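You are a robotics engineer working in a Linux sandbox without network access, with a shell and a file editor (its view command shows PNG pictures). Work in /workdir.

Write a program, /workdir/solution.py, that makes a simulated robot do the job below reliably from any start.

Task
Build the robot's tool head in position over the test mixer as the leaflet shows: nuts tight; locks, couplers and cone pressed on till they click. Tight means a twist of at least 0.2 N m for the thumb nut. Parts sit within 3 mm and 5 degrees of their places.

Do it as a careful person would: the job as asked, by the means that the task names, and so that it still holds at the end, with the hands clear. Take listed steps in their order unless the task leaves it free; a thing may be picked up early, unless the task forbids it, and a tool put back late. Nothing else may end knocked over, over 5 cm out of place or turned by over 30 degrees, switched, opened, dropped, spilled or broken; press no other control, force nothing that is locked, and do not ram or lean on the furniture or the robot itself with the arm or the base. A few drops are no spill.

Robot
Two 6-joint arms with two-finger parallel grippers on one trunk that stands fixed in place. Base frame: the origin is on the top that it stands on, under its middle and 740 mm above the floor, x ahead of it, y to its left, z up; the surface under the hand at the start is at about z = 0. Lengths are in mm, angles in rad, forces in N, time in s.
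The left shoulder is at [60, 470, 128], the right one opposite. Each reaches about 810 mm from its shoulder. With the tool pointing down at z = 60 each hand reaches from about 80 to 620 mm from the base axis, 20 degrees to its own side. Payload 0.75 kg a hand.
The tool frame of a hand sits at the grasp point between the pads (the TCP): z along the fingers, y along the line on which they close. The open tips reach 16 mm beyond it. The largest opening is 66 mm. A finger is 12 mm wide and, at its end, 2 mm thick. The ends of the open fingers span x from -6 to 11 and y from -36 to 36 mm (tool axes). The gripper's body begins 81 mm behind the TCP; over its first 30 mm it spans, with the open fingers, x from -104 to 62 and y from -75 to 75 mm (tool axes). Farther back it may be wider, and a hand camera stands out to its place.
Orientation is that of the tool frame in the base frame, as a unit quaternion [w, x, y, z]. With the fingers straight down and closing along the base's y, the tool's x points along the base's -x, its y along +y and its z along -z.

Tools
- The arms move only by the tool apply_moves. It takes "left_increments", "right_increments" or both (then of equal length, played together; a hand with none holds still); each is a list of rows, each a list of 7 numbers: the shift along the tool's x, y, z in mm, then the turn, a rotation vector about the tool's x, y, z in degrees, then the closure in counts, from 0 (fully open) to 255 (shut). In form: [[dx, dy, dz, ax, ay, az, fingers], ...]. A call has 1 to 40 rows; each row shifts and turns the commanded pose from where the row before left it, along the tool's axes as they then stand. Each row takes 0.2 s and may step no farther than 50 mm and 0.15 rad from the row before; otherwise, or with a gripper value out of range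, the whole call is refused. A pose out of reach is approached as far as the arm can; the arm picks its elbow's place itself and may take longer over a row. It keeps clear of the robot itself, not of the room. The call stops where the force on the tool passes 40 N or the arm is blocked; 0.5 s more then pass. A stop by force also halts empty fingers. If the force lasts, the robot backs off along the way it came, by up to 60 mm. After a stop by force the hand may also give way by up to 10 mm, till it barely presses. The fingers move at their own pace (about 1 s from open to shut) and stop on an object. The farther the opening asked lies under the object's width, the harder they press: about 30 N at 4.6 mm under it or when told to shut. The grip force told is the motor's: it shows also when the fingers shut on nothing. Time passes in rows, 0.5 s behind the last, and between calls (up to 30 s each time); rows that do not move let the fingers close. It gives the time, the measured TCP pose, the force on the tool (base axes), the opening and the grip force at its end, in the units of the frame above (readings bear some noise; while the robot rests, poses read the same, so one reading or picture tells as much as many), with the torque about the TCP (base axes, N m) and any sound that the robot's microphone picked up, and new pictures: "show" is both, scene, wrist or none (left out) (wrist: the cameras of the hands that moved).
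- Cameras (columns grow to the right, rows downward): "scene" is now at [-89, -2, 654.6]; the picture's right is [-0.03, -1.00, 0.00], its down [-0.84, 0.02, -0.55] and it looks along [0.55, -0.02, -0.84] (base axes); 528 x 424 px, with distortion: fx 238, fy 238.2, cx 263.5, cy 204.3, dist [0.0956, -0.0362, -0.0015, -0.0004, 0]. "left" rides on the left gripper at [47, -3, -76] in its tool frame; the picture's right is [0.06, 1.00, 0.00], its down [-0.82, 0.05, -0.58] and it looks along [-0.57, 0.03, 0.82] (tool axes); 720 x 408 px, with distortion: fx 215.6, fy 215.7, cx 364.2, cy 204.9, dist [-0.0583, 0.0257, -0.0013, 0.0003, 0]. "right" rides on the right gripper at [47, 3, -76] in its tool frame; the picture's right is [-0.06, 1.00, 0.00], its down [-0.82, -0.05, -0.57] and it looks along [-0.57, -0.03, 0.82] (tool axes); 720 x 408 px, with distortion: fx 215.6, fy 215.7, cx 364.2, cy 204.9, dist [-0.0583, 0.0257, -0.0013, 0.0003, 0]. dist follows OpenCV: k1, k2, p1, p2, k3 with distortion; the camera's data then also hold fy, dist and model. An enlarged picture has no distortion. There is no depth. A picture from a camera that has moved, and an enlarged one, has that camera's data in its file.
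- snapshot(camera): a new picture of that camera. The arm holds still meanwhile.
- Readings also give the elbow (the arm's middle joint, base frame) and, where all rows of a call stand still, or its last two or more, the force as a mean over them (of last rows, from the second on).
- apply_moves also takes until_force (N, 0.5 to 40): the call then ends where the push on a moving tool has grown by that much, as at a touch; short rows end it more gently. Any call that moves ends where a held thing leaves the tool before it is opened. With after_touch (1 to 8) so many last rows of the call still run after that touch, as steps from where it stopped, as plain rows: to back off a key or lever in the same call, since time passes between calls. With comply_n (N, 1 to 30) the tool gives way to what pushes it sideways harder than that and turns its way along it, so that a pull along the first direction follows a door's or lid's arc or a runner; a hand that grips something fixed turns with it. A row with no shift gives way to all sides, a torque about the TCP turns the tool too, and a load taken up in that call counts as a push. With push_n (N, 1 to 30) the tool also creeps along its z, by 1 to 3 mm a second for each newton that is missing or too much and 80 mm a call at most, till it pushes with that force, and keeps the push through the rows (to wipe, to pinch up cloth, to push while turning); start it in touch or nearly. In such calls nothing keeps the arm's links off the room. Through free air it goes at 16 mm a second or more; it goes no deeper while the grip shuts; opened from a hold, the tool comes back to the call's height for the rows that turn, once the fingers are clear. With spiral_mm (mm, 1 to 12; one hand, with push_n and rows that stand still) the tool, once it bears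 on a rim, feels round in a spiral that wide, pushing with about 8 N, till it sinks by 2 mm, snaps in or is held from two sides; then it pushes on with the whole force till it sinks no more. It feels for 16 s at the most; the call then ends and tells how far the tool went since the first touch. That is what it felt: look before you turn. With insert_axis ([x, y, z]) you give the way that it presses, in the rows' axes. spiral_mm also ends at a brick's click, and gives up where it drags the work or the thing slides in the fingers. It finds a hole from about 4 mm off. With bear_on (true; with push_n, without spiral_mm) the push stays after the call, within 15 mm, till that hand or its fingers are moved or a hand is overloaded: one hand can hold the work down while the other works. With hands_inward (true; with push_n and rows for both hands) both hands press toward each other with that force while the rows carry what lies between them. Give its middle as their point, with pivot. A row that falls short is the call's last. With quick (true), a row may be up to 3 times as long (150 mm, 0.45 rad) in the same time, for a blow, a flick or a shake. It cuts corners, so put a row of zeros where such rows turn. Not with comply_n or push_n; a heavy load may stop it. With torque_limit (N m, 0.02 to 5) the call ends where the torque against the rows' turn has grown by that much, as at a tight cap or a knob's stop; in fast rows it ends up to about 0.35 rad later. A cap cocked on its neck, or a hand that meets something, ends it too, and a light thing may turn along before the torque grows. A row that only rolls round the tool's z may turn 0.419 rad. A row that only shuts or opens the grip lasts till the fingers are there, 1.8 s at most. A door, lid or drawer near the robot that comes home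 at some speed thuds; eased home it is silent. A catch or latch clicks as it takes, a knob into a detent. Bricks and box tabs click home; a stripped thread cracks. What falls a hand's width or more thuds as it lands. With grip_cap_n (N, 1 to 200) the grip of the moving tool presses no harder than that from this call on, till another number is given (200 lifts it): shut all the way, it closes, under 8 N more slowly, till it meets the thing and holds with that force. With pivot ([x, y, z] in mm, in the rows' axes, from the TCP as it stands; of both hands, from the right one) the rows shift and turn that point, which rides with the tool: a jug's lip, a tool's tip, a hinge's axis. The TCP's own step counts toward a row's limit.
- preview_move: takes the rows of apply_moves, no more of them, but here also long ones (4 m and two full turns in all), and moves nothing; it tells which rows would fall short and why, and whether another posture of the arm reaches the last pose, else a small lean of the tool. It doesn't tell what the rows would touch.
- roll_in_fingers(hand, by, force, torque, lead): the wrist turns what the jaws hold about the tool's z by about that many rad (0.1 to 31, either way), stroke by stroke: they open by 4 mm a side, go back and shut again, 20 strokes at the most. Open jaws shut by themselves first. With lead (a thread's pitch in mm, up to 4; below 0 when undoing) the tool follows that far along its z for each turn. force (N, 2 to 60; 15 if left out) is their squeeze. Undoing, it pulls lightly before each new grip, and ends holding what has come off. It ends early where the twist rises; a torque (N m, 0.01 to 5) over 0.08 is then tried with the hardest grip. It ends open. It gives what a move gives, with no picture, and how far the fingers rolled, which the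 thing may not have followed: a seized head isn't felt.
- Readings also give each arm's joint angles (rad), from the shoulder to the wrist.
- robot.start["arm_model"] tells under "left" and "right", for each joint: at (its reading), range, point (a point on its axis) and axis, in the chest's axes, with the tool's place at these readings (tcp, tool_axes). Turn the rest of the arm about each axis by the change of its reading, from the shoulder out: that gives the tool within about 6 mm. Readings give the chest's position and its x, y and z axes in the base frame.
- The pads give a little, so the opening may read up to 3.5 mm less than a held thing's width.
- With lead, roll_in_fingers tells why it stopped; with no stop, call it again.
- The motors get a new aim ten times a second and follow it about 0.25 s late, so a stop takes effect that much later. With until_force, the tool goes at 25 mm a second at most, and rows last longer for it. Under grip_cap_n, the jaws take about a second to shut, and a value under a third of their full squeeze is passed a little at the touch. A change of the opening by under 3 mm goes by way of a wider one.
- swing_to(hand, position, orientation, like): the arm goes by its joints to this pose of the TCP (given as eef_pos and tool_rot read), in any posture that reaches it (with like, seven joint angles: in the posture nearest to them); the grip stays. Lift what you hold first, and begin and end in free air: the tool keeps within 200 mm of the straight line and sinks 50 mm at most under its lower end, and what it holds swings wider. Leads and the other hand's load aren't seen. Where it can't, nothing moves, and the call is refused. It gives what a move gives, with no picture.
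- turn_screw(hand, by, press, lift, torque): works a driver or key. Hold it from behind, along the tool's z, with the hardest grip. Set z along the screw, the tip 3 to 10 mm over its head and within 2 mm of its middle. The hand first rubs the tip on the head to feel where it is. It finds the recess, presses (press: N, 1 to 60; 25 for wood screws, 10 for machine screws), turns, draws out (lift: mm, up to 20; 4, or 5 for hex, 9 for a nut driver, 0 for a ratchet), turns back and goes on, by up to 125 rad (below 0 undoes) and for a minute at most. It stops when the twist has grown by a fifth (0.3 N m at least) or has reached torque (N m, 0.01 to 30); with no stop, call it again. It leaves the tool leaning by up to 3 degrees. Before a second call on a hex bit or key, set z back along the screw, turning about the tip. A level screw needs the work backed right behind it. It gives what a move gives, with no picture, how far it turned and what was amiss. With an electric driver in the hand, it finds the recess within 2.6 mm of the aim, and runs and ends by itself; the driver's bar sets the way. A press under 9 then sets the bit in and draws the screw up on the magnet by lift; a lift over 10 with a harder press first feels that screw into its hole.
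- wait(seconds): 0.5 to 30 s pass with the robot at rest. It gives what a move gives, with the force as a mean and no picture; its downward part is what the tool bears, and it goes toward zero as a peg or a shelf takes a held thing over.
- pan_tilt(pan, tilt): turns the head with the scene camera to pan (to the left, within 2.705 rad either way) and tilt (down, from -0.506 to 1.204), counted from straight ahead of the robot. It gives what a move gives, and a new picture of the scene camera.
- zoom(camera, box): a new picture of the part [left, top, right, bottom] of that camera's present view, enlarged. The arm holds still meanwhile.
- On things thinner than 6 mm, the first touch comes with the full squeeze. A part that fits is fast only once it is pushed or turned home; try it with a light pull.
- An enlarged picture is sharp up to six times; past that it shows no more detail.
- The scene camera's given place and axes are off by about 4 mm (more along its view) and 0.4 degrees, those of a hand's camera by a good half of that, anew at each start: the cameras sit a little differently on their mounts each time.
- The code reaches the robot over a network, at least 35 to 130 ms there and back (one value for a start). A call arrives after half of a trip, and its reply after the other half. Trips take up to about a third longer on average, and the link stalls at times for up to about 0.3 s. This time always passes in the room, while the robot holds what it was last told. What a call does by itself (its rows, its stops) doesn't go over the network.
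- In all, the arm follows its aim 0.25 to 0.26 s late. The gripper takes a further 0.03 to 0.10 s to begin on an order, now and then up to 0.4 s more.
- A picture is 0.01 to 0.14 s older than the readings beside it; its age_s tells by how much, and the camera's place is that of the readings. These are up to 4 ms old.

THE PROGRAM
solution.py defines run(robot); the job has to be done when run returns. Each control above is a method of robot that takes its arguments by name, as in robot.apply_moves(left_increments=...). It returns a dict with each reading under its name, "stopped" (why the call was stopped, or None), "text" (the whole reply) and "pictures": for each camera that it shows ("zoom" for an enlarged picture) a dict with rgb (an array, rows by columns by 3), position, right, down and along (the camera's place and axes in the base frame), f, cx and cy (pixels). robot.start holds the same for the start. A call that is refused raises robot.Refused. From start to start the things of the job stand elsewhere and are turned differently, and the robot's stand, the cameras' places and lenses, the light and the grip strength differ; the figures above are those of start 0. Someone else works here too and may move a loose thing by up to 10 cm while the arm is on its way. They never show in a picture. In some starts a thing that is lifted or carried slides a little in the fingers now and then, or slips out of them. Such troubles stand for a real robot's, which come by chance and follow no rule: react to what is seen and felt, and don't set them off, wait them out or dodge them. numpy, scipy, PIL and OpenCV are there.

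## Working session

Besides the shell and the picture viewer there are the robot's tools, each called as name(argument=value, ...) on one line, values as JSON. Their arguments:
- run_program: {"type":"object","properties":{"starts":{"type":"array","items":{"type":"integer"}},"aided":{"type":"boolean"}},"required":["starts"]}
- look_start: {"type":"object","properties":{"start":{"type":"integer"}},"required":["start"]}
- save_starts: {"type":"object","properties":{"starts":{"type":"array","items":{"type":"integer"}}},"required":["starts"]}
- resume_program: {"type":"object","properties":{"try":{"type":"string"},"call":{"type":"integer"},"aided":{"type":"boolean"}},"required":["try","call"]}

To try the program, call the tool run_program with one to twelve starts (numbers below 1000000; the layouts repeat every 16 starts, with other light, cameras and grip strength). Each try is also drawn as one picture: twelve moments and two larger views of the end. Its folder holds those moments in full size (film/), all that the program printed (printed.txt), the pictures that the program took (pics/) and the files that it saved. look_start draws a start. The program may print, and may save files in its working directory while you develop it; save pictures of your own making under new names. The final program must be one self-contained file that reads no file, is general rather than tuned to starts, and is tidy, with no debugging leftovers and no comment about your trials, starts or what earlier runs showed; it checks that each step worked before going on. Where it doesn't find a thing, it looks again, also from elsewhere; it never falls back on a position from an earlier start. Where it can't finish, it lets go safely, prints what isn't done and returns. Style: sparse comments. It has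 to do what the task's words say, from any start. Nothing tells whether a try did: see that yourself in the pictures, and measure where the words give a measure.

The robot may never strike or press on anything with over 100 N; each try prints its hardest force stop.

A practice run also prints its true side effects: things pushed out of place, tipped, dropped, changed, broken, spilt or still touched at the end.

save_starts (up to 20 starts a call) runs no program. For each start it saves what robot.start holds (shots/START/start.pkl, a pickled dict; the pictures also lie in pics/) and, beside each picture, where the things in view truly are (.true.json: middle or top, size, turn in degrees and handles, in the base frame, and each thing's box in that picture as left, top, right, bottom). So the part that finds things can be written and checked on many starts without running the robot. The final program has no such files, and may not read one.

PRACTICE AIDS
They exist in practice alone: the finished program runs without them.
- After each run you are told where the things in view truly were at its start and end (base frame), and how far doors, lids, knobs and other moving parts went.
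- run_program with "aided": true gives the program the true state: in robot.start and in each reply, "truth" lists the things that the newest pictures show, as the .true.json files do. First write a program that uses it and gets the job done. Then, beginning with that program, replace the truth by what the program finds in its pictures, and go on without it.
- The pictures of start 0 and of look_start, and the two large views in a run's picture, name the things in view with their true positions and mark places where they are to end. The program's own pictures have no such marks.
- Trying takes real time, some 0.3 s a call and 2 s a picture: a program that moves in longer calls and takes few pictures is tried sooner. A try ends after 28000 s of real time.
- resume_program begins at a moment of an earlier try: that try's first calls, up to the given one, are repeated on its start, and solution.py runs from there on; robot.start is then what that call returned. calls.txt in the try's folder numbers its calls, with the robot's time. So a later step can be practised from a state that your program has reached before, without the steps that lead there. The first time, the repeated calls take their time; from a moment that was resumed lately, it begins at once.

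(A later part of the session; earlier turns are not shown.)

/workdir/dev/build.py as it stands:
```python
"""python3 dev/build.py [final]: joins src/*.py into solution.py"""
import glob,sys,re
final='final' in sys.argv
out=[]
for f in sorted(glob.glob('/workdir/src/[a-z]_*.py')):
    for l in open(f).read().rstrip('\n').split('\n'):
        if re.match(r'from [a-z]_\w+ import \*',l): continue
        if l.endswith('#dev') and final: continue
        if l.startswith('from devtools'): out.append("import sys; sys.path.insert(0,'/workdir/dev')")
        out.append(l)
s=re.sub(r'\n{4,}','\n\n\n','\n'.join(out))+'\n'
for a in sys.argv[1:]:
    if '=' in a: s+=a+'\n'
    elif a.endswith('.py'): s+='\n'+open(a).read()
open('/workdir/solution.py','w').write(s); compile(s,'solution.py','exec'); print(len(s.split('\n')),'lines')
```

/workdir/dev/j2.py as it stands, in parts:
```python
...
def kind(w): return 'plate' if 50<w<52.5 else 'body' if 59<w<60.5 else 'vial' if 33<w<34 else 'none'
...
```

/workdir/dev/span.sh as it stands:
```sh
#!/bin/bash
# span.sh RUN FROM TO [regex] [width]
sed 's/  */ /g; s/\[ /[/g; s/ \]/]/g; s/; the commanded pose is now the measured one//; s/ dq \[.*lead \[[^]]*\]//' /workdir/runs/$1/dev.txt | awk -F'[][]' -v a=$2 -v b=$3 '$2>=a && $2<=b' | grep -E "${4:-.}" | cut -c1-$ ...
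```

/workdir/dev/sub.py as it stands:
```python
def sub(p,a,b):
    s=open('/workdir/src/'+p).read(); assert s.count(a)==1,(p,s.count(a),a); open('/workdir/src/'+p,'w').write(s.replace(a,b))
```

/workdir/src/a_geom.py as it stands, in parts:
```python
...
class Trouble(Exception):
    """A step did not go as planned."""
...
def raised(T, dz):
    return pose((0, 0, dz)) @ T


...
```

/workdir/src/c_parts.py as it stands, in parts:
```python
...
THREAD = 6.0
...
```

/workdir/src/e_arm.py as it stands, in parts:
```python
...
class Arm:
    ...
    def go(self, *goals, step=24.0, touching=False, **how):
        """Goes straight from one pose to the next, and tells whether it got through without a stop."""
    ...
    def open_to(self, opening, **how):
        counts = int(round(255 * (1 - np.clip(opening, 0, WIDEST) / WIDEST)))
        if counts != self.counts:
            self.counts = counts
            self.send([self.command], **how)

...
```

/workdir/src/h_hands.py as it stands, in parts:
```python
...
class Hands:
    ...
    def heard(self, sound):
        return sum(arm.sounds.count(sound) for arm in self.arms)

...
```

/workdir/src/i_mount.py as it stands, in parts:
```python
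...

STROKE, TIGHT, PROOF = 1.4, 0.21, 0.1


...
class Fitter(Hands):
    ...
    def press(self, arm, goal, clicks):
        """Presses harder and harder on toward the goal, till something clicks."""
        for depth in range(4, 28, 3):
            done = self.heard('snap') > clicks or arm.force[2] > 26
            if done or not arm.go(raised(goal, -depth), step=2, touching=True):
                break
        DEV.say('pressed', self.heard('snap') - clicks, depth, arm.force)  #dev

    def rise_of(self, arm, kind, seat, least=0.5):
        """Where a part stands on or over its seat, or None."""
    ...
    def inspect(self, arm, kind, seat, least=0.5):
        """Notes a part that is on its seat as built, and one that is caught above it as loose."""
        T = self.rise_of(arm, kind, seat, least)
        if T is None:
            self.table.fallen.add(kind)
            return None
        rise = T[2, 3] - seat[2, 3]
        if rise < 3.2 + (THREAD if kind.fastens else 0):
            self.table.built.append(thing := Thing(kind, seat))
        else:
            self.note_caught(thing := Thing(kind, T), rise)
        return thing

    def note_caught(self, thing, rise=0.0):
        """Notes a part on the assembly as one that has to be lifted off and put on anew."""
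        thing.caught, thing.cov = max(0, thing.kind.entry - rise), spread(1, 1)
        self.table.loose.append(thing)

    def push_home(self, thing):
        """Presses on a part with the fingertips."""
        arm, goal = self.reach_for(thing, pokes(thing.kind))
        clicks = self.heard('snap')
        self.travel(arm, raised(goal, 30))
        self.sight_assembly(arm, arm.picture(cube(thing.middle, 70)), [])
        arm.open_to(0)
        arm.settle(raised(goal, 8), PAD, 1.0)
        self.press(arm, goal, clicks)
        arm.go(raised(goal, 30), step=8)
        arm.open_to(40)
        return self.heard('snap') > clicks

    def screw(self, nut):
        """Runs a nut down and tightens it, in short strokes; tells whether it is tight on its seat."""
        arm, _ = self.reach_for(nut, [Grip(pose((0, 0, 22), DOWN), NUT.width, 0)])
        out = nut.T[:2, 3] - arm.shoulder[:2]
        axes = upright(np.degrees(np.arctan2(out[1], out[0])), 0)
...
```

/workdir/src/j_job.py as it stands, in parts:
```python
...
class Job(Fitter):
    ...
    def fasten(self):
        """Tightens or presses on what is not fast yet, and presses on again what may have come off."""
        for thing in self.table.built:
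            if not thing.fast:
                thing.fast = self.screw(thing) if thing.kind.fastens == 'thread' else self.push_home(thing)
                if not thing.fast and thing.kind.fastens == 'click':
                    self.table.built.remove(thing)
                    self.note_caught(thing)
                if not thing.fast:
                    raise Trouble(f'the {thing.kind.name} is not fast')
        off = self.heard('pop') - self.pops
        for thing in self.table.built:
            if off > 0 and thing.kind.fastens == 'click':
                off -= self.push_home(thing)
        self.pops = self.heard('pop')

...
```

```bash
cd /workdir; dev/span.sh 041_start31 418 456 . 190 | grep -v -E "cand|found|plan"; echo ......; dev/span.sh 041_start31 476 497 . 190 | grep -v -E "cand|found|plan"
```

```text
[418] ## carry air coupler left 2.15 [271.6 15.4 130.5] [271.6 15.4 130.5] lean 10.00
[419] went l [271.2 14.7 224.9] miss [1.4 0.5 -2.5] [0.2 -0.1 0.3] F [-10. 17.2 -8.5] w 65.90
[421] fit#129 air coupler 0.88 76 x [1.5 0.2 -0.1 0.5 -0.3 0.] sd [0.1 0.2 0.6 0.4 0.4 1.]
[422] went l [272.1 14.6 181.9] miss [0.7 1.8 -0.2] [0.4 -0.1 0.1] F [10.6 -18.3 6.] w 25.30
[423] fit#130 air coupler 0.71 183 x [0.7 0.3 -0.4 0.1 0.2 -0.] sd [0.2 0.2 0.5 0.4 0.4 1.]
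[424] went l [272.6 14.8 181.6] miss [-0.7 1.3 -0.3] [0.2 -0.2 -0.] F [9. -17.1 5.1] w 25.30
[425] went l [272.6 14.8 164.6] miss [0.6 1.3 -2.7] [0.5 0.2 -0.] F [2.4 -2.8 6.] w 25.30
[426] went l [272.6 14.8 164.6] miss [0.4 0.3 -3.3] [0.1 0.1 -0.] F [9.4 -15.7 4.5] w 25.30
[427] went l [272.6 14.8 164.6] miss [0.8 0.1 -0.8] [0.1 0.1 -0.] F [8.9 -14.8 3.8] w 25.30
[428] REPLY heard: pop
[428] ## gripped air coupler 12.00
[428] off [0.4 0. -1.3 -0. -0. -0.]
[429] REPLY heard: snap
[429] went l [271.8 14.5 176.9] miss [-0.5 0.8 -2.4] [0.4 -0. 0.1] F [-2.8 5.9 -12.1] w 12.00
[430] went l [271.3 15.2 219.5] miss [0.3 -0.4 -6.] [0.5 0.2 -0.1] F [-10.4 18.8 -14.3] w 12.00
[431] went l [270.8 14.1 191.2] miss [0.5 1. -9.] [1.2 0.9 -0.] F [10.9 -22.1 2.] w 12.00
[432] slid 0.74 [-1.4 -0.1 -0.8 0.1 0.2 -0.] snug 0.73
[432] fit#131 held air coupler 0.73 32 x [-1.6 -0.1 -0.4 0.1 0.1 -0.] sd [0.2 0.1 0.3 0.4 0.5 0.5]
[432] ## SLID 0.73 [-1.6 -0.1 -0.4 0.1 0.1 -0.]
[432] fit#132 dock 0.43 297 x [0.3 -1. -0.3 -0.2 0. 0.] sd [0.2 0.2 0.3 0.1 0.1 0.1]
[433] went l [271.6 15.4 176.5] miss [-0.6 0.9 -6.8] [0.9 0.6 0.2] F [9.9 -18.1 -0.3] w 12.00
[434] slid 0.67 [-0.6 0. 0.6 0. 3.3 -0.] snug 0.62
[434] fit#133 held air coupler 0.62 53 x [0. -0.1 -0.1 0. 0. -0.] sd [0.2 0.1 0.3 0.3 0.5 0.5]
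[434] fit#134 dock 0.61 438 x [0.9 1.1 6.1 0.6 -0.2 -0.4] sd [0.1 0.2 0.2 0.2 0.1 0.1]
[435] went l [271.6 15.3 174.4] miss [-1.2 0.4 -3.3] [0.4 0.2 -0.] F [8.9 -17.9 0.3] w 12.00
[436] went l [271.6 15.3 174.4] miss [-0.9 0. -1.5] [0.2 0.4 0.] F [7.1 -16.8 0.8] w 12.00
[437] went l [271.6 15.3 174.4] miss [-1.1 0.1 -2.7] [0.1 0.1 -0.] F [9.8 -19.3 -0.1] w 12.00
[438] went l [271.6 15.3 174.4] miss [-1.1 0.2 0.8] [0. 0.2 -0.1] F [7.6 -16.3 1.9] w 12.00
[439] went l [271.6 15.3 174.4] miss [-0.9 -0.2 0.4] [-0.1 0. 0.] F [3.4 -10.9 3.1] w 12.00
[440] went l [271.6 15.3 165.8] miss [-1.1 -0.6 -2.] [0.4 0.3 -0.1] F [0.2 -3.5 3.2] w 12.00
[441] went l [271.6 15.3 159.9] miss [-1. -0.7 -0.7] [-0. 0. 0.] F [9.3 -19.7 1.2] w 12.00
[441] ## lowered air coupler [-1. -0.7 -3.7]
[442] slid 0.63 [-1. 0.2 1. -0. 3.2 -0.] snug 0.59
[442] fit#135 held air coupler 0.59 41 x [-0.4 0.2 0. 0. 0.1 -0.] sd [0.2 0.1 0.3 0.4 0.6 0.5]
[442] ## stands [0.4 -1.6 -3.8] 0.14
[443] went l [271.7 15.8 158.8] miss [-1. -1. 0.4] [0.1 0. -0.1] F [7.1 -14.4 -1.7] w 12.00
[444] went l [271.7 15.8 155.8] miss [-1. -1.1 3.] [-0. -0. -0.1] F [8.1 -17.7 1.3] w 12.00
[445] went l [271.7 15.8 152.8] miss [-1.1 -0.8 4.5] [-0.5 -0.2 -0.3] F [7.6 -16.6 5.5] w 12.00
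[446] went l [271.7 15.8 149.8] miss [-0.9 -0.9 7.5] [-0.5 -0.2 -0.] F [-1.4 -0.3 16.] w 12.00
[447] went l [271.7 15.8 146.8] miss [-0.8 -0.8 10.4] [-0.8 -0.2 -0.] F [1.5 -4.4 20.8] w 12.00
[448] went l [271.7 15.8 143.8] miss [-0.8 -0.8 13.4] [-1.1 -0.4 -0.2] F [-4.2 6.1 15.8] w 12.00
[449] went l [271.7 15.8 140.8] miss [-0.8 -0.8 16.3] [-1.5 -0.5 -0.1] F [-3.4 6.1 20.1] w 12.00
[450] went l [271.7 15.8 137.8] miss [-0.7 -0.8 19.3] [-1.8 -0.7 -0.1] F [0.7 -3.4 27.1] w 12.00
[450] ## pressed 0 25 [0.7 -3.4 27.1]
[453] went l [270.3 15.5 179.1] miss [0.7 -0.4 6.2] [-0.6 -0.6 -0.2] F [-1. 1.9 -8.7] w 25.10
[454] fit#136 dock 0.74 413 x [-0.2 -1.8 -5.9 -0. 0.6 0.3] sd [0.1 0.2 0.2 0.1 0.1 0.1]
[454] fit#137 check air coupler 0.86 67 x [-0.1 0.1 -0.5 0.8 0.8 0.] sd [0.3 0.1 0.5 0.4 0.5 1.]
[454] ## checked air coupler 0.86 [0.1 0. -0.5]
[455] went l [270. 560. 290.] miss [0.9 1.3 0.8] [0.3 -0.6 0.3] F [-6.3 -4.5 -9.5] w 25.10
[456] went r [271.1 14.5 204.1] miss [-0.1 -0.2 -1.9] [-0.2 -0. -0.1] F [-6.8 -18.1 -7.2] w 40.00
......
[476] went l [271.2 14.7 224.9] miss [1.1 0.9 0.2] [-0.3 -0.1 0.2] F [-9.4 18. -9.4] w 25.10
[477] fit#139 air coupler 0.88 76 x [0.2 -0.3 -0.3 -0.1 -0.4 0.] sd [0.1 0.2 0.6 0.4 0.4 1.]
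[478] went l [271.1 14.5 181.7] miss [0.7 -0.3 5.] [-0.2 -0.4 -0.] F [10. -18.9 5.8] w 25.10
[479] fit#140 air coupler 0.73 179 x [-0.2 0.2 0.2 0.3 0.1 0.] sd [0.1 0.2 0.5 0.5 0.4 1.]
[480] went l [271. 14.5 181.8] miss [-0.5 -0.8 4.] [-0.8 -0.2 -0.] F [9.5 -15.9 3.] w 25.10
[481] went l [271. 14.5 181.8] miss [0.9 -0.1 0.4] [-0.1 -0.2 0.1] F [-6.5 11.9 -3.2] w 25.10
[482] went l [271. 14.5 164.8] miss [0.8 -0.3 -0.3] [0. -0. -0.2] F [1.5 -2.6 5.5] w 25.10
[483] ## gripped air coupler 11.80
[483] off [1. 0. -1.3 -0. 0.1 -0.]
[484] went l [269.7 13.9 177.2] miss [-0.4 0.3 -1.8] [0.3 0.1 -0.1] F [-9.5 15. -12.] w 11.80
[485] went l [269.3 14.1 220.4] miss [0.6 -0.8 -5.1] [0.5 0.2 -0.1] F [-10.3 20.3 -13.6] w 11.80
[486] went l [270.6 13.6 191.3] miss [-1.1 0.5 -4.9] [0.7 0.4 0.1] F [10.3 -20.6 3.5] w 11.80
[487] slid 0.77 [-0.3 0. 0.3 0.1 -0.3 -0.] snug 0.71
[487] fit#141 held air coupler 0.71 35 x [-0.1 -0. 0. 0.2 -0.1 -0.] sd [0.2 0.1 0.3 0.3 0.5 0.5]
[487] fit#142 dock 0.40 292 x [-0.3 -1.1 0. -0.2 0.1 0.1] sd [0.2 0.2 0.3 0.2 0.1 0.1]
[488] went l [270.6 13.7 177.3] miss [-1.3 1.1 -4.6] [0.6 0.4 0.] F [10.7 -19.2 1.9] w 11.80
[489] slid 0.64 [-0.8 -0.1 1. 0. 2. -0.] snug 0.62
[489] fit#143 held air coupler 0.62 62 x [-0.2 -0. -0.1 0. 0.3 -0.] sd [0.2 0.1 0.3 0.3 0.5 0.5]
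[489] fit#144 dock 0.34 451 x [0.3 -0.3 0.1 0. -0. 0.] sd [0.2 0.2 0.3 0.1 0.1 0.1]
[490] went l [270.7 13.9 175.2] miss [-1.1 1.1 -1.8] [0.5 0.3 -0.1] F [8.7 -18.3 1.7] w 11.80
[491] went l [270.7 13.9 175.2] miss [-0.6 1.1 -1.] [0.3 0.3 -0.2] F [7.9 -16.9 2.2] w 11.80
[492] went l [270.7 13.9 175.2] miss [-0.8 1. -0.9] [0.4 0. -0.1] F [9.3 -15.1 0.9] w 11.80
[493] went l [270.7 13.9 175.2] miss [-1.3 0.9 0.3] [0.3 -0. -0.1] F [7.9 -15.8 4.5] w 11.80
[494] went l [270.7 13.9 175.2] miss [-1.1 1. 0.6] [0.2 0.2 -0.1] F [0.1 -1.6 0.5] w 11.80
[495] went l [270.7 13.9 166.8] miss [-1. 0.4 1.4] [0.1 0.2 -0.2] F [-0.8 0.2 9.3] w 11.80
[496] went l [270.7 13.9 160.7] miss [-1.3 1.1 3.3] [0.1 0.3 -0.4] F [-5.2 7.8 11.3] w 11.80
[496] ## lowered air coupler [-1.4 1.1 0.3]
[497] slid 0.66 [-0.9 0.1 1.7 -0.1 2.8 0.] snug 0.64
[497] fit#145 held air coupler 0.64 54 x [0. 0.1 0.1 0.1 0.1 -0.] sd [0.2 0.1 0.3 0.3 0.5 0.5]
[497] ## stands [0.2 0.6 0.1] 0.44
```

```bash
cd /workdir; dev/span.sh 041_start41 700 1013 '##' 120 | grep -v found | tail -75
```

```text
[736] ## twist 25.40 -0.06 0.26 0.05 [-0.4 0.1 -1.1]
[737] ## twist 25.80 -0.08 0.38 0.07 [-0.3 0.1 -1.1]
[738] ## twist 25.80 -0.10 0.49 0.07 [-0.4 0.2 -1.1]
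[739] ## twist 25.80 -0.12 0.61 0.16 [-0.4 0.5 -1.6]
[740] ## twist 25.80 -0.14 0.73 0.17 [-0.2 0.6 -1.6]
[745] ## twist 25.50 -0.15 -0.60 0.21 [0.3 0. -1.8]
[746] ## twist 25.50 -0.17 -0.49 0.30 [0.2 0. -1.8]
[747] ## twist 25.50 -0.18 -0.43 0.37 [0. 0. -1.8]
[750] ## checked thumb nut 0.81 [-0.4 -1.2 1.7]
[750] ## carry thumb nut right 6.94 [369.6 -471.3 -0.] [285.8 -2.4 166.] lean 0.00
[756] ## gripped thumb nut 25.20
[771] ## lowered thumb nut [-0.3 0. 6.6]
[772] ## stands [-0.1 -0.4 6.6] 0.30
[776] ## checked thumb nut 0.76 [0.5 -0.1 4.3]
[781] ## checked thumb nut 0.84 [-0.1 -0.2 7.8]
[786] ## twist 25.70 5.78 0.69 0.06 [1.5 -1.2 -2.9]
[791] ## twist 25.70 5.56 0.68 0.02 [2. 0.2 1.8]
[797] ## twist 25.20 5.34 0.68 0.03 [2. 0.5 1.6]
[804] ## twist 26.00 5.12 0.69 0.03 [1.9 0.7 0.1]
[809] ## twist 25.80 4.90 0.68 0.03 [1.9 0.3 0.]
[814] ## twist 25.30 4.68 0.69 0.04 [1.9 -0.8 -1.]
[819] ## twist 25.90 4.46 0.69 0.05 [2. 0.3 1.7]
[825] ## twist 25.90 4.24 0.69 0.07 [1.9 0.2 0.6]
[832] ## twist 25.40 4.02 0.68 0.04 [1.9 0.3 -2.5]
[838] ## twist 25.90 3.80 0.68 0.02 [2. 0.1 0.3]
[842] ## twist 25.50 3.58 0.71 0.04 [2.1 -0.1 -1.3]
[847] ## twist 25.50 3.36 0.69 0.05 [2.2 0.9 0.5]
[854] ## twist 25.70 3.14 0.69 0.03 [1.8 -0.9 -1.7]
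[859] ## twist 25.90 2.92 0.68 0.06 [2. -0.1 -1.7]
[866] ## twist 25.20 2.70 0.68 0.03 [1.9 1.8 2.2]
[873] ## twist 25.70 2.48 0.69 0.08 [1.5 -1.3 2.5]
[878] ## twist 25.80 2.26 0.69 0.00 [1.9 1. 1.4]
[884] ## twist 25.10 2.04 0.68 0.03 [1.7 0.9 0.9]
[891] ## twist 25.70 1.82 0.69 0.02 [1.7 -0.4 -0.8]
[898] ## twist 25.80 1.60 0.68 0.04 [1.8 3.3 1.7]
[901] ## checked thumb nut 0.82 [0.1 0.4 3.1]
[901] ## TROUBLE the thumb nut is not fast
[911] ## checked thumb nut 0.83 [0. 0.6 3.3]
[916] ## twist 25.20 1.38 0.69 0.03 [1.8 1.5 2.3]
[919] ## checked thumb nut 0.82 [-0. 0.4 3.1]
[919] ## TROUBLE the thumb nut is not fast
[929] ## checked thumb nut 0.84 [0.1 0.6 3.4]
[932] ## twist 26.00 1.16 0.69 0.07 [1.2 0.3 -1.9]
[938] ## twist 26.10 0.94 0.69 0.05 [1.7 1.4 -1.1]
[941] ## checked thumb nut 0.83 [-0.1 0.6 3.2]
[941] ## TROUBLE the thumb nut is not fast
[951] ## checked thumb nut 0.82 [0. 0.6 2.9]
[958] ## twist 25.30 0.72 0.69 0.06 [1.6 -0.2 -0.9]
[966] ## twist 25.40 0.50 0.69 0.05 [2. -0.4 0.]
[973] ## twist 25.90 0.28 0.69 0.06 [2.4 -0.1 -0.1]
[980] ## twist 25.30 0.16 0.03 0.03 [0.4 0.4 0.2]
[981] ## twist 25.30 0.14 0.15 0.03 [0.8 -0.1 0.2]
[982] ## twist 25.30 0.12 0.27 0.04 [1.1 -0.1 0.2]
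[983] ## twist 25.30 0.11 0.38 0.02 [1.5 -0. 0.2]
[984] ## twist 25.30 0.09 0.51 0.06 [1.8 -0.1 0.2]
[985] ## twist 25.30 0.07 0.62 0.03 [2.2 -0.4 0.1]
[990] ## twist 25.60 0.05 -0.58 0.03 [0.1 -0.9 1.3]
[991] ## twist 25.60 0.03 -0.46 0.04 [0.2 -0.8 1.3]
[992] ## twist 25.60 0.01 -0.35 0.07 [0.2 -0.6 1.3]
[993] ## twist 25.60 -0.01 -0.23 0.02 [0.4 -0.5 1.3]
[994] ## twist 25.60 -0.03 -0.10 0.05 [0.6 -0.4 1.2]
[995] ## twist 25.60 -0.05 0.01 0.04 [1. -0.3 1.4]
[996] ## twist 25.60 -0.06 0.13 0.08 [1.2 -0.2 1.4]
[997] ## twist 25.60 -0.08 0.25 0.06 [1.3 -0.1 1.3]
[998] ## twist 25.60 -0.10 0.36 0.12 [1.5 -0.1 1.3]
[999] ## twist 25.60 -0.12 0.48 0.15 [1.6 0. 1.3]
[1000] ## twist 25.60 -0.14 0.59 0.18 [2. -0.2 1.4]
[1001] ## twist 25.60 -0.16 0.71 0.20 [2. -1.1 1.2]
[1007] ## twist 25.00 -0.17 -0.60 0.25 [-1.6 -0. 2.]
[1008] ## twist 25.00 -0.18 -0.54 0.28 [-1.8 0.2 2.]
[1009] ## twist 25.00 -0.19 -0.49 0.29 [-1.7 0.5 2.]
[1010] ## twist 25.00 -0.20 -0.43 0.33 [-1.7 0.7 1.9]
[1013] ## checked thumb nut 0.83 [0.2 0.4 1.6]
[1013] ## STATE 10 call 1013
[1013] ## carry changer cone right 0.93 [417. -382.3 -0.] [286. -50.4 166.] lean 0.00
```

```bash
cd /workdir; PYTHONPATH=dev python3 - <<'E'
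from sub import sub
sub('i_mount.py','''        """Presses on a part with the fingertips."""
''','''        """Presses on a part with the fingertips, and tells whether that made it fast.

        A click between two calls goes unheard, so a part counts too that is silent under a firm push and seen seated.
        """
''')
sub('i_mount.py','''        self.press(arm, goal, clicks)
        arm.go(raised(goal, 30), step=8)
        arm.open_to(40)
        return self.heard('snap') > clicks
''','''        self.press(arm, goal, clicks)
        firm = arm.force[2] > 20
        arm.go(raised(goal, 30), step=8)
        arm.open_to(40)
        if self.heard('snap') > clicks or thing.fast or not firm:
            return self.heard('snap') > clicks
        T = self.rise_of(arm, thing.kind, thing.T)
        return T is not None and T[2, 3] - thing.T[2, 3] < SEATED
''')
sub('i_mount.py',"if rise < 3.2 + (THREAD","if rise < SEATED + (THREAD")
sub('i_mount.py',"STROKE, TIGHT, PROOF = 1.4, 0.21, 0.1\n","SEATED = 3.2\nSTROKE, TIGHT, PROOF = 1.4, 0.21, 0.1\n")
sub('j_job.py','''        for thing in self.table.built:
            if not thing.fast:
                thing.fast = self.screw(thing) if thing.kind.fastens == 'thread' else self.push_home(thing)
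                if not thing.fast and thing.kind.fastens == 'click':
                    self.table.built.remove(thing)
                    self.note_caught(thing)
                if not thing.fast:
                    raise Trouble(f'the {thing.kind.name} is not fast')
''','''        for thing in [t for t in self.table.built if not t.fast]:
            work = self.screw if thing.kind.fastens == 'thread' else self.push_home
            thing.fast = any(work(thing) for _ in range(3))
            if not thing.fast:
                if thing.kind.fastens == 'click':
                    self.table.built.remove(thing)
                    self.note_caught(thing)
                raise Trouble(f'the {thing.kind.name} is not fast')
''')
E
sed -i 's/\[(1, 4, 7), (2, 5, 7), (1, 5, 7), (2, 4, 7)\]\[.*$/(1, 2, 3, 4, 5)/' dev/exp_deaf.py; cat dev/exp_deaf.py; python3 dev/build.py dev/exp_deaf.py
```

```text
_note = Arm.note
deaf = dict(n=0, skip=None)
def note(self, reply):
    if deaf['skip'] is None:
        deaf['skip'] = (1, 2, 3, 4, 5)
    if 'snap' in reply['text']:
        deaf['n'] += 1
        if deaf['n'] in deaf['skip']:
            DEV.say('UNHEARD', deaf['n'])
            reply = dict(reply, text=reply['text'].replace('snap', ''))
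    _note(self, reply)
Arm.note = note
2134 lines
```

run_program(starts=[41,31], aided=true)

```text
start 41: the program ran to its end; ended at 1891 s after 1069 calls; force stops 0; side effects: none; picture: runs/042_start41/film.png
truly, at the start (base frame, mm): setting vial middle [178.0, 65.0, 31.0], turned -65.0 degrees; carrier plate middle [350.0, 220.0, 43.0], turned -75.0 degrees; gripper finger middle [265.0, -235.0, 35.0], turned -90.0 degrees; gripper finger middle [265.0, -290.0, 35.0], turned -90.0 degrees; gripper body middle [160.0, 241.0, 17.0], turned -61.0 degrees; finger sensor middle [325.0, -235.0, 23.0], turned -90.0 degrees; spacer sleeve middle [182.0, 334.0, 10.0], turned -92.0 degrees; finger sensor middle [325.0, -290.0, 23.0], turned -90.0 degrees; spacer sleeve middle [284.0, 366.0, 10.0], turned -116.0 degrees; flange bar middle [487.0, 228.0, 10.0], turned -106.0 degrees; air coupler middle [265.0, -355.0, 26.0], turned -90.0 degrees; thumb nut middle [241.0, -440.0, 7.0], turned -101.0 degrees; dock lock middle [364.0, -247.0, 9.0], turned -78.0 degrees; air coupler middle [325.0, -355.0, 26.0], turned -90.0 degrees; thumb nut middle [372.0, -476.0, 7.0], turned -102.0 degrees; dock lock middle [445.0, -284.0, 9.0], turned -114.0 degrees
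truly, at the end (base frame, mm): setting vial middle [289.0, -50.0, 47.0], turned -65.0 degrees; carrier plate middle [290.0, -49.0, 137.0], turned -90.0 degrees; gripper finger middle [290.0, -25.0, 87.0], turned -90.0 degrees; gripper finger middle [289.0, -73.0, 87.0], turned -90.0 degrees; gripper body middle [290.0, -49.0, 121.0], turned -90.0 degrees; finger sensor middle [312.0, -29.0, 140.0], turned -46.0 degrees; spacer sleeve middle [290.0, -97.0, 148.0], turned -137.0 degrees; finger sensor middle [312.0, -69.0, 140.0], turned -60.0 degrees; spacer sleeve middle [290.0, -2.0, 148.0], turned -160.0 degrees; flange bar middle [290.0, -50.0, 168.0], turned 90.0 degrees; air coupler middle [268.0, -69.0, 144.0], turned -31.0 degrees; thumb nut middle [290.0, -1.0, 173.0], turned 118.0 degrees; dock lock middle [290.0, -132.0, 113.0], turned 21.0 degrees; air coupler middle [269.0, -29.0, 144.0], turned -59.0 degrees; thumb nut middle [290.0, -97.0, 173.0], turned -64.0 degrees; dock lock middle [290.0, 32.0, 113.0], turned -59.0 degrees

start 31: the program ran to its end; ended at 1712 s after 965 calls; force stops 0; side effects: none; picture: runs/042_start31/film.png
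truly, at the start (base frame, mm): setting vial middle [222.0, 164.0, 31.0], turned -60.0 degrees; carrier plate middle [346.0, 209.0, 43.0], turned -92.0 degrees; gripper finger middle [265.0, -185.0, 35.0], turned -90.0 degrees; gripper finger middle [265.0, -240.0, 35.0], turned -90.0 degrees; gripper body middle [132.0, 187.0, 17.0], turned -84.0 degrees; finger sensor middle [325.0, -185.0, 23.0], turned -90.0 degrees; spacer sleeve middle [253.0, 450.0, 10.0], turned -93.0 degrees; finger sensor middle [325.0, -240.0, 23.0], turned -90.0 degrees; spacer sleeve middle [189.0, 431.0, 10.0], turned -61.0 degrees; flange bar middle [502.0, 151.0, 10.0], turned -105.0 degrees; air coupler middle [265.0, -305.0, 26.0], turned -90.0 degrees; thumb nut middle [132.0, -341.0, 7.0], turned -56.0 degrees; dock lock middle [491.0, -128.0, 9.0], turned -85.0 degrees; air coupler middle [325.0, -305.0, 26.0], turned -90.0 degrees; thumb nut middle [371.0, -365.0, 7.0], turned -79.0 degrees; dock lock middle [359.0, -128.0, 9.0], turned -58.0 degrees
truly, at the end (base frame, mm): setting vial middle [291.0, -1.0, 47.0], turned -60.0 degrees; carrier plate middle [290.0, 1.0, 137.0], turned 90.0 degrees; gripper finger middle [290.0, -23.0, 87.0], turned -90.0 degrees; gripper finger middle [291.0, 25.0, 87.0], turned 90.0 degrees; gripper body middle [291.0, 1.0, 121.0], turned -90.0 degrees; finger sensor middle [312.0, 21.0, 140.0], turned -44.0 degrees; spacer sleeve middle [291.0, 48.0, 148.0], turned 177.0 degrees; finger sensor middle [312.0, -18.0, 140.0], turned -75.0 degrees; spacer sleeve middle [290.0, -47.0, 148.0], turned -115.0 degrees; flange bar middle [291.0, 0.0, 168.0], turned -90.0 degrees; air coupler middle [269.0, -19.0, 144.0], turned -30.0 degrees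; thumb nut middle [290.0, 49.0, 173.0], turned -71.0 degrees; dock lock middle [290.0, 82.0, 113.0], turned -38.0 degrees; air coupler middle [269.0, 21.0, 144.0], turned -59.0 degrees; thumb nut middle [290.0, -47.0, 173.0], turned -39.0 degrees; dock lock middle [290.0, -82.0, 113.0], turned 111.0 degrees
```

```bash
cd /workdir && python3 dev/build.py final; python3 dev/unused.py; wc -l solution.py; ls; ls runs 2>/dev/null | tail -5
```

```text
2083 lines
def run
longest [120, 120, 120, 120, 119, 119, 119, 118, 118, 118, 118, 118] 0
[]
2082 solution.py
dev
m.png
pics
runs
shots
solution.py
src
src_031
src_036
src_038
start0
041_start36
041_start37
041_start41
042_start31
042_start41
```

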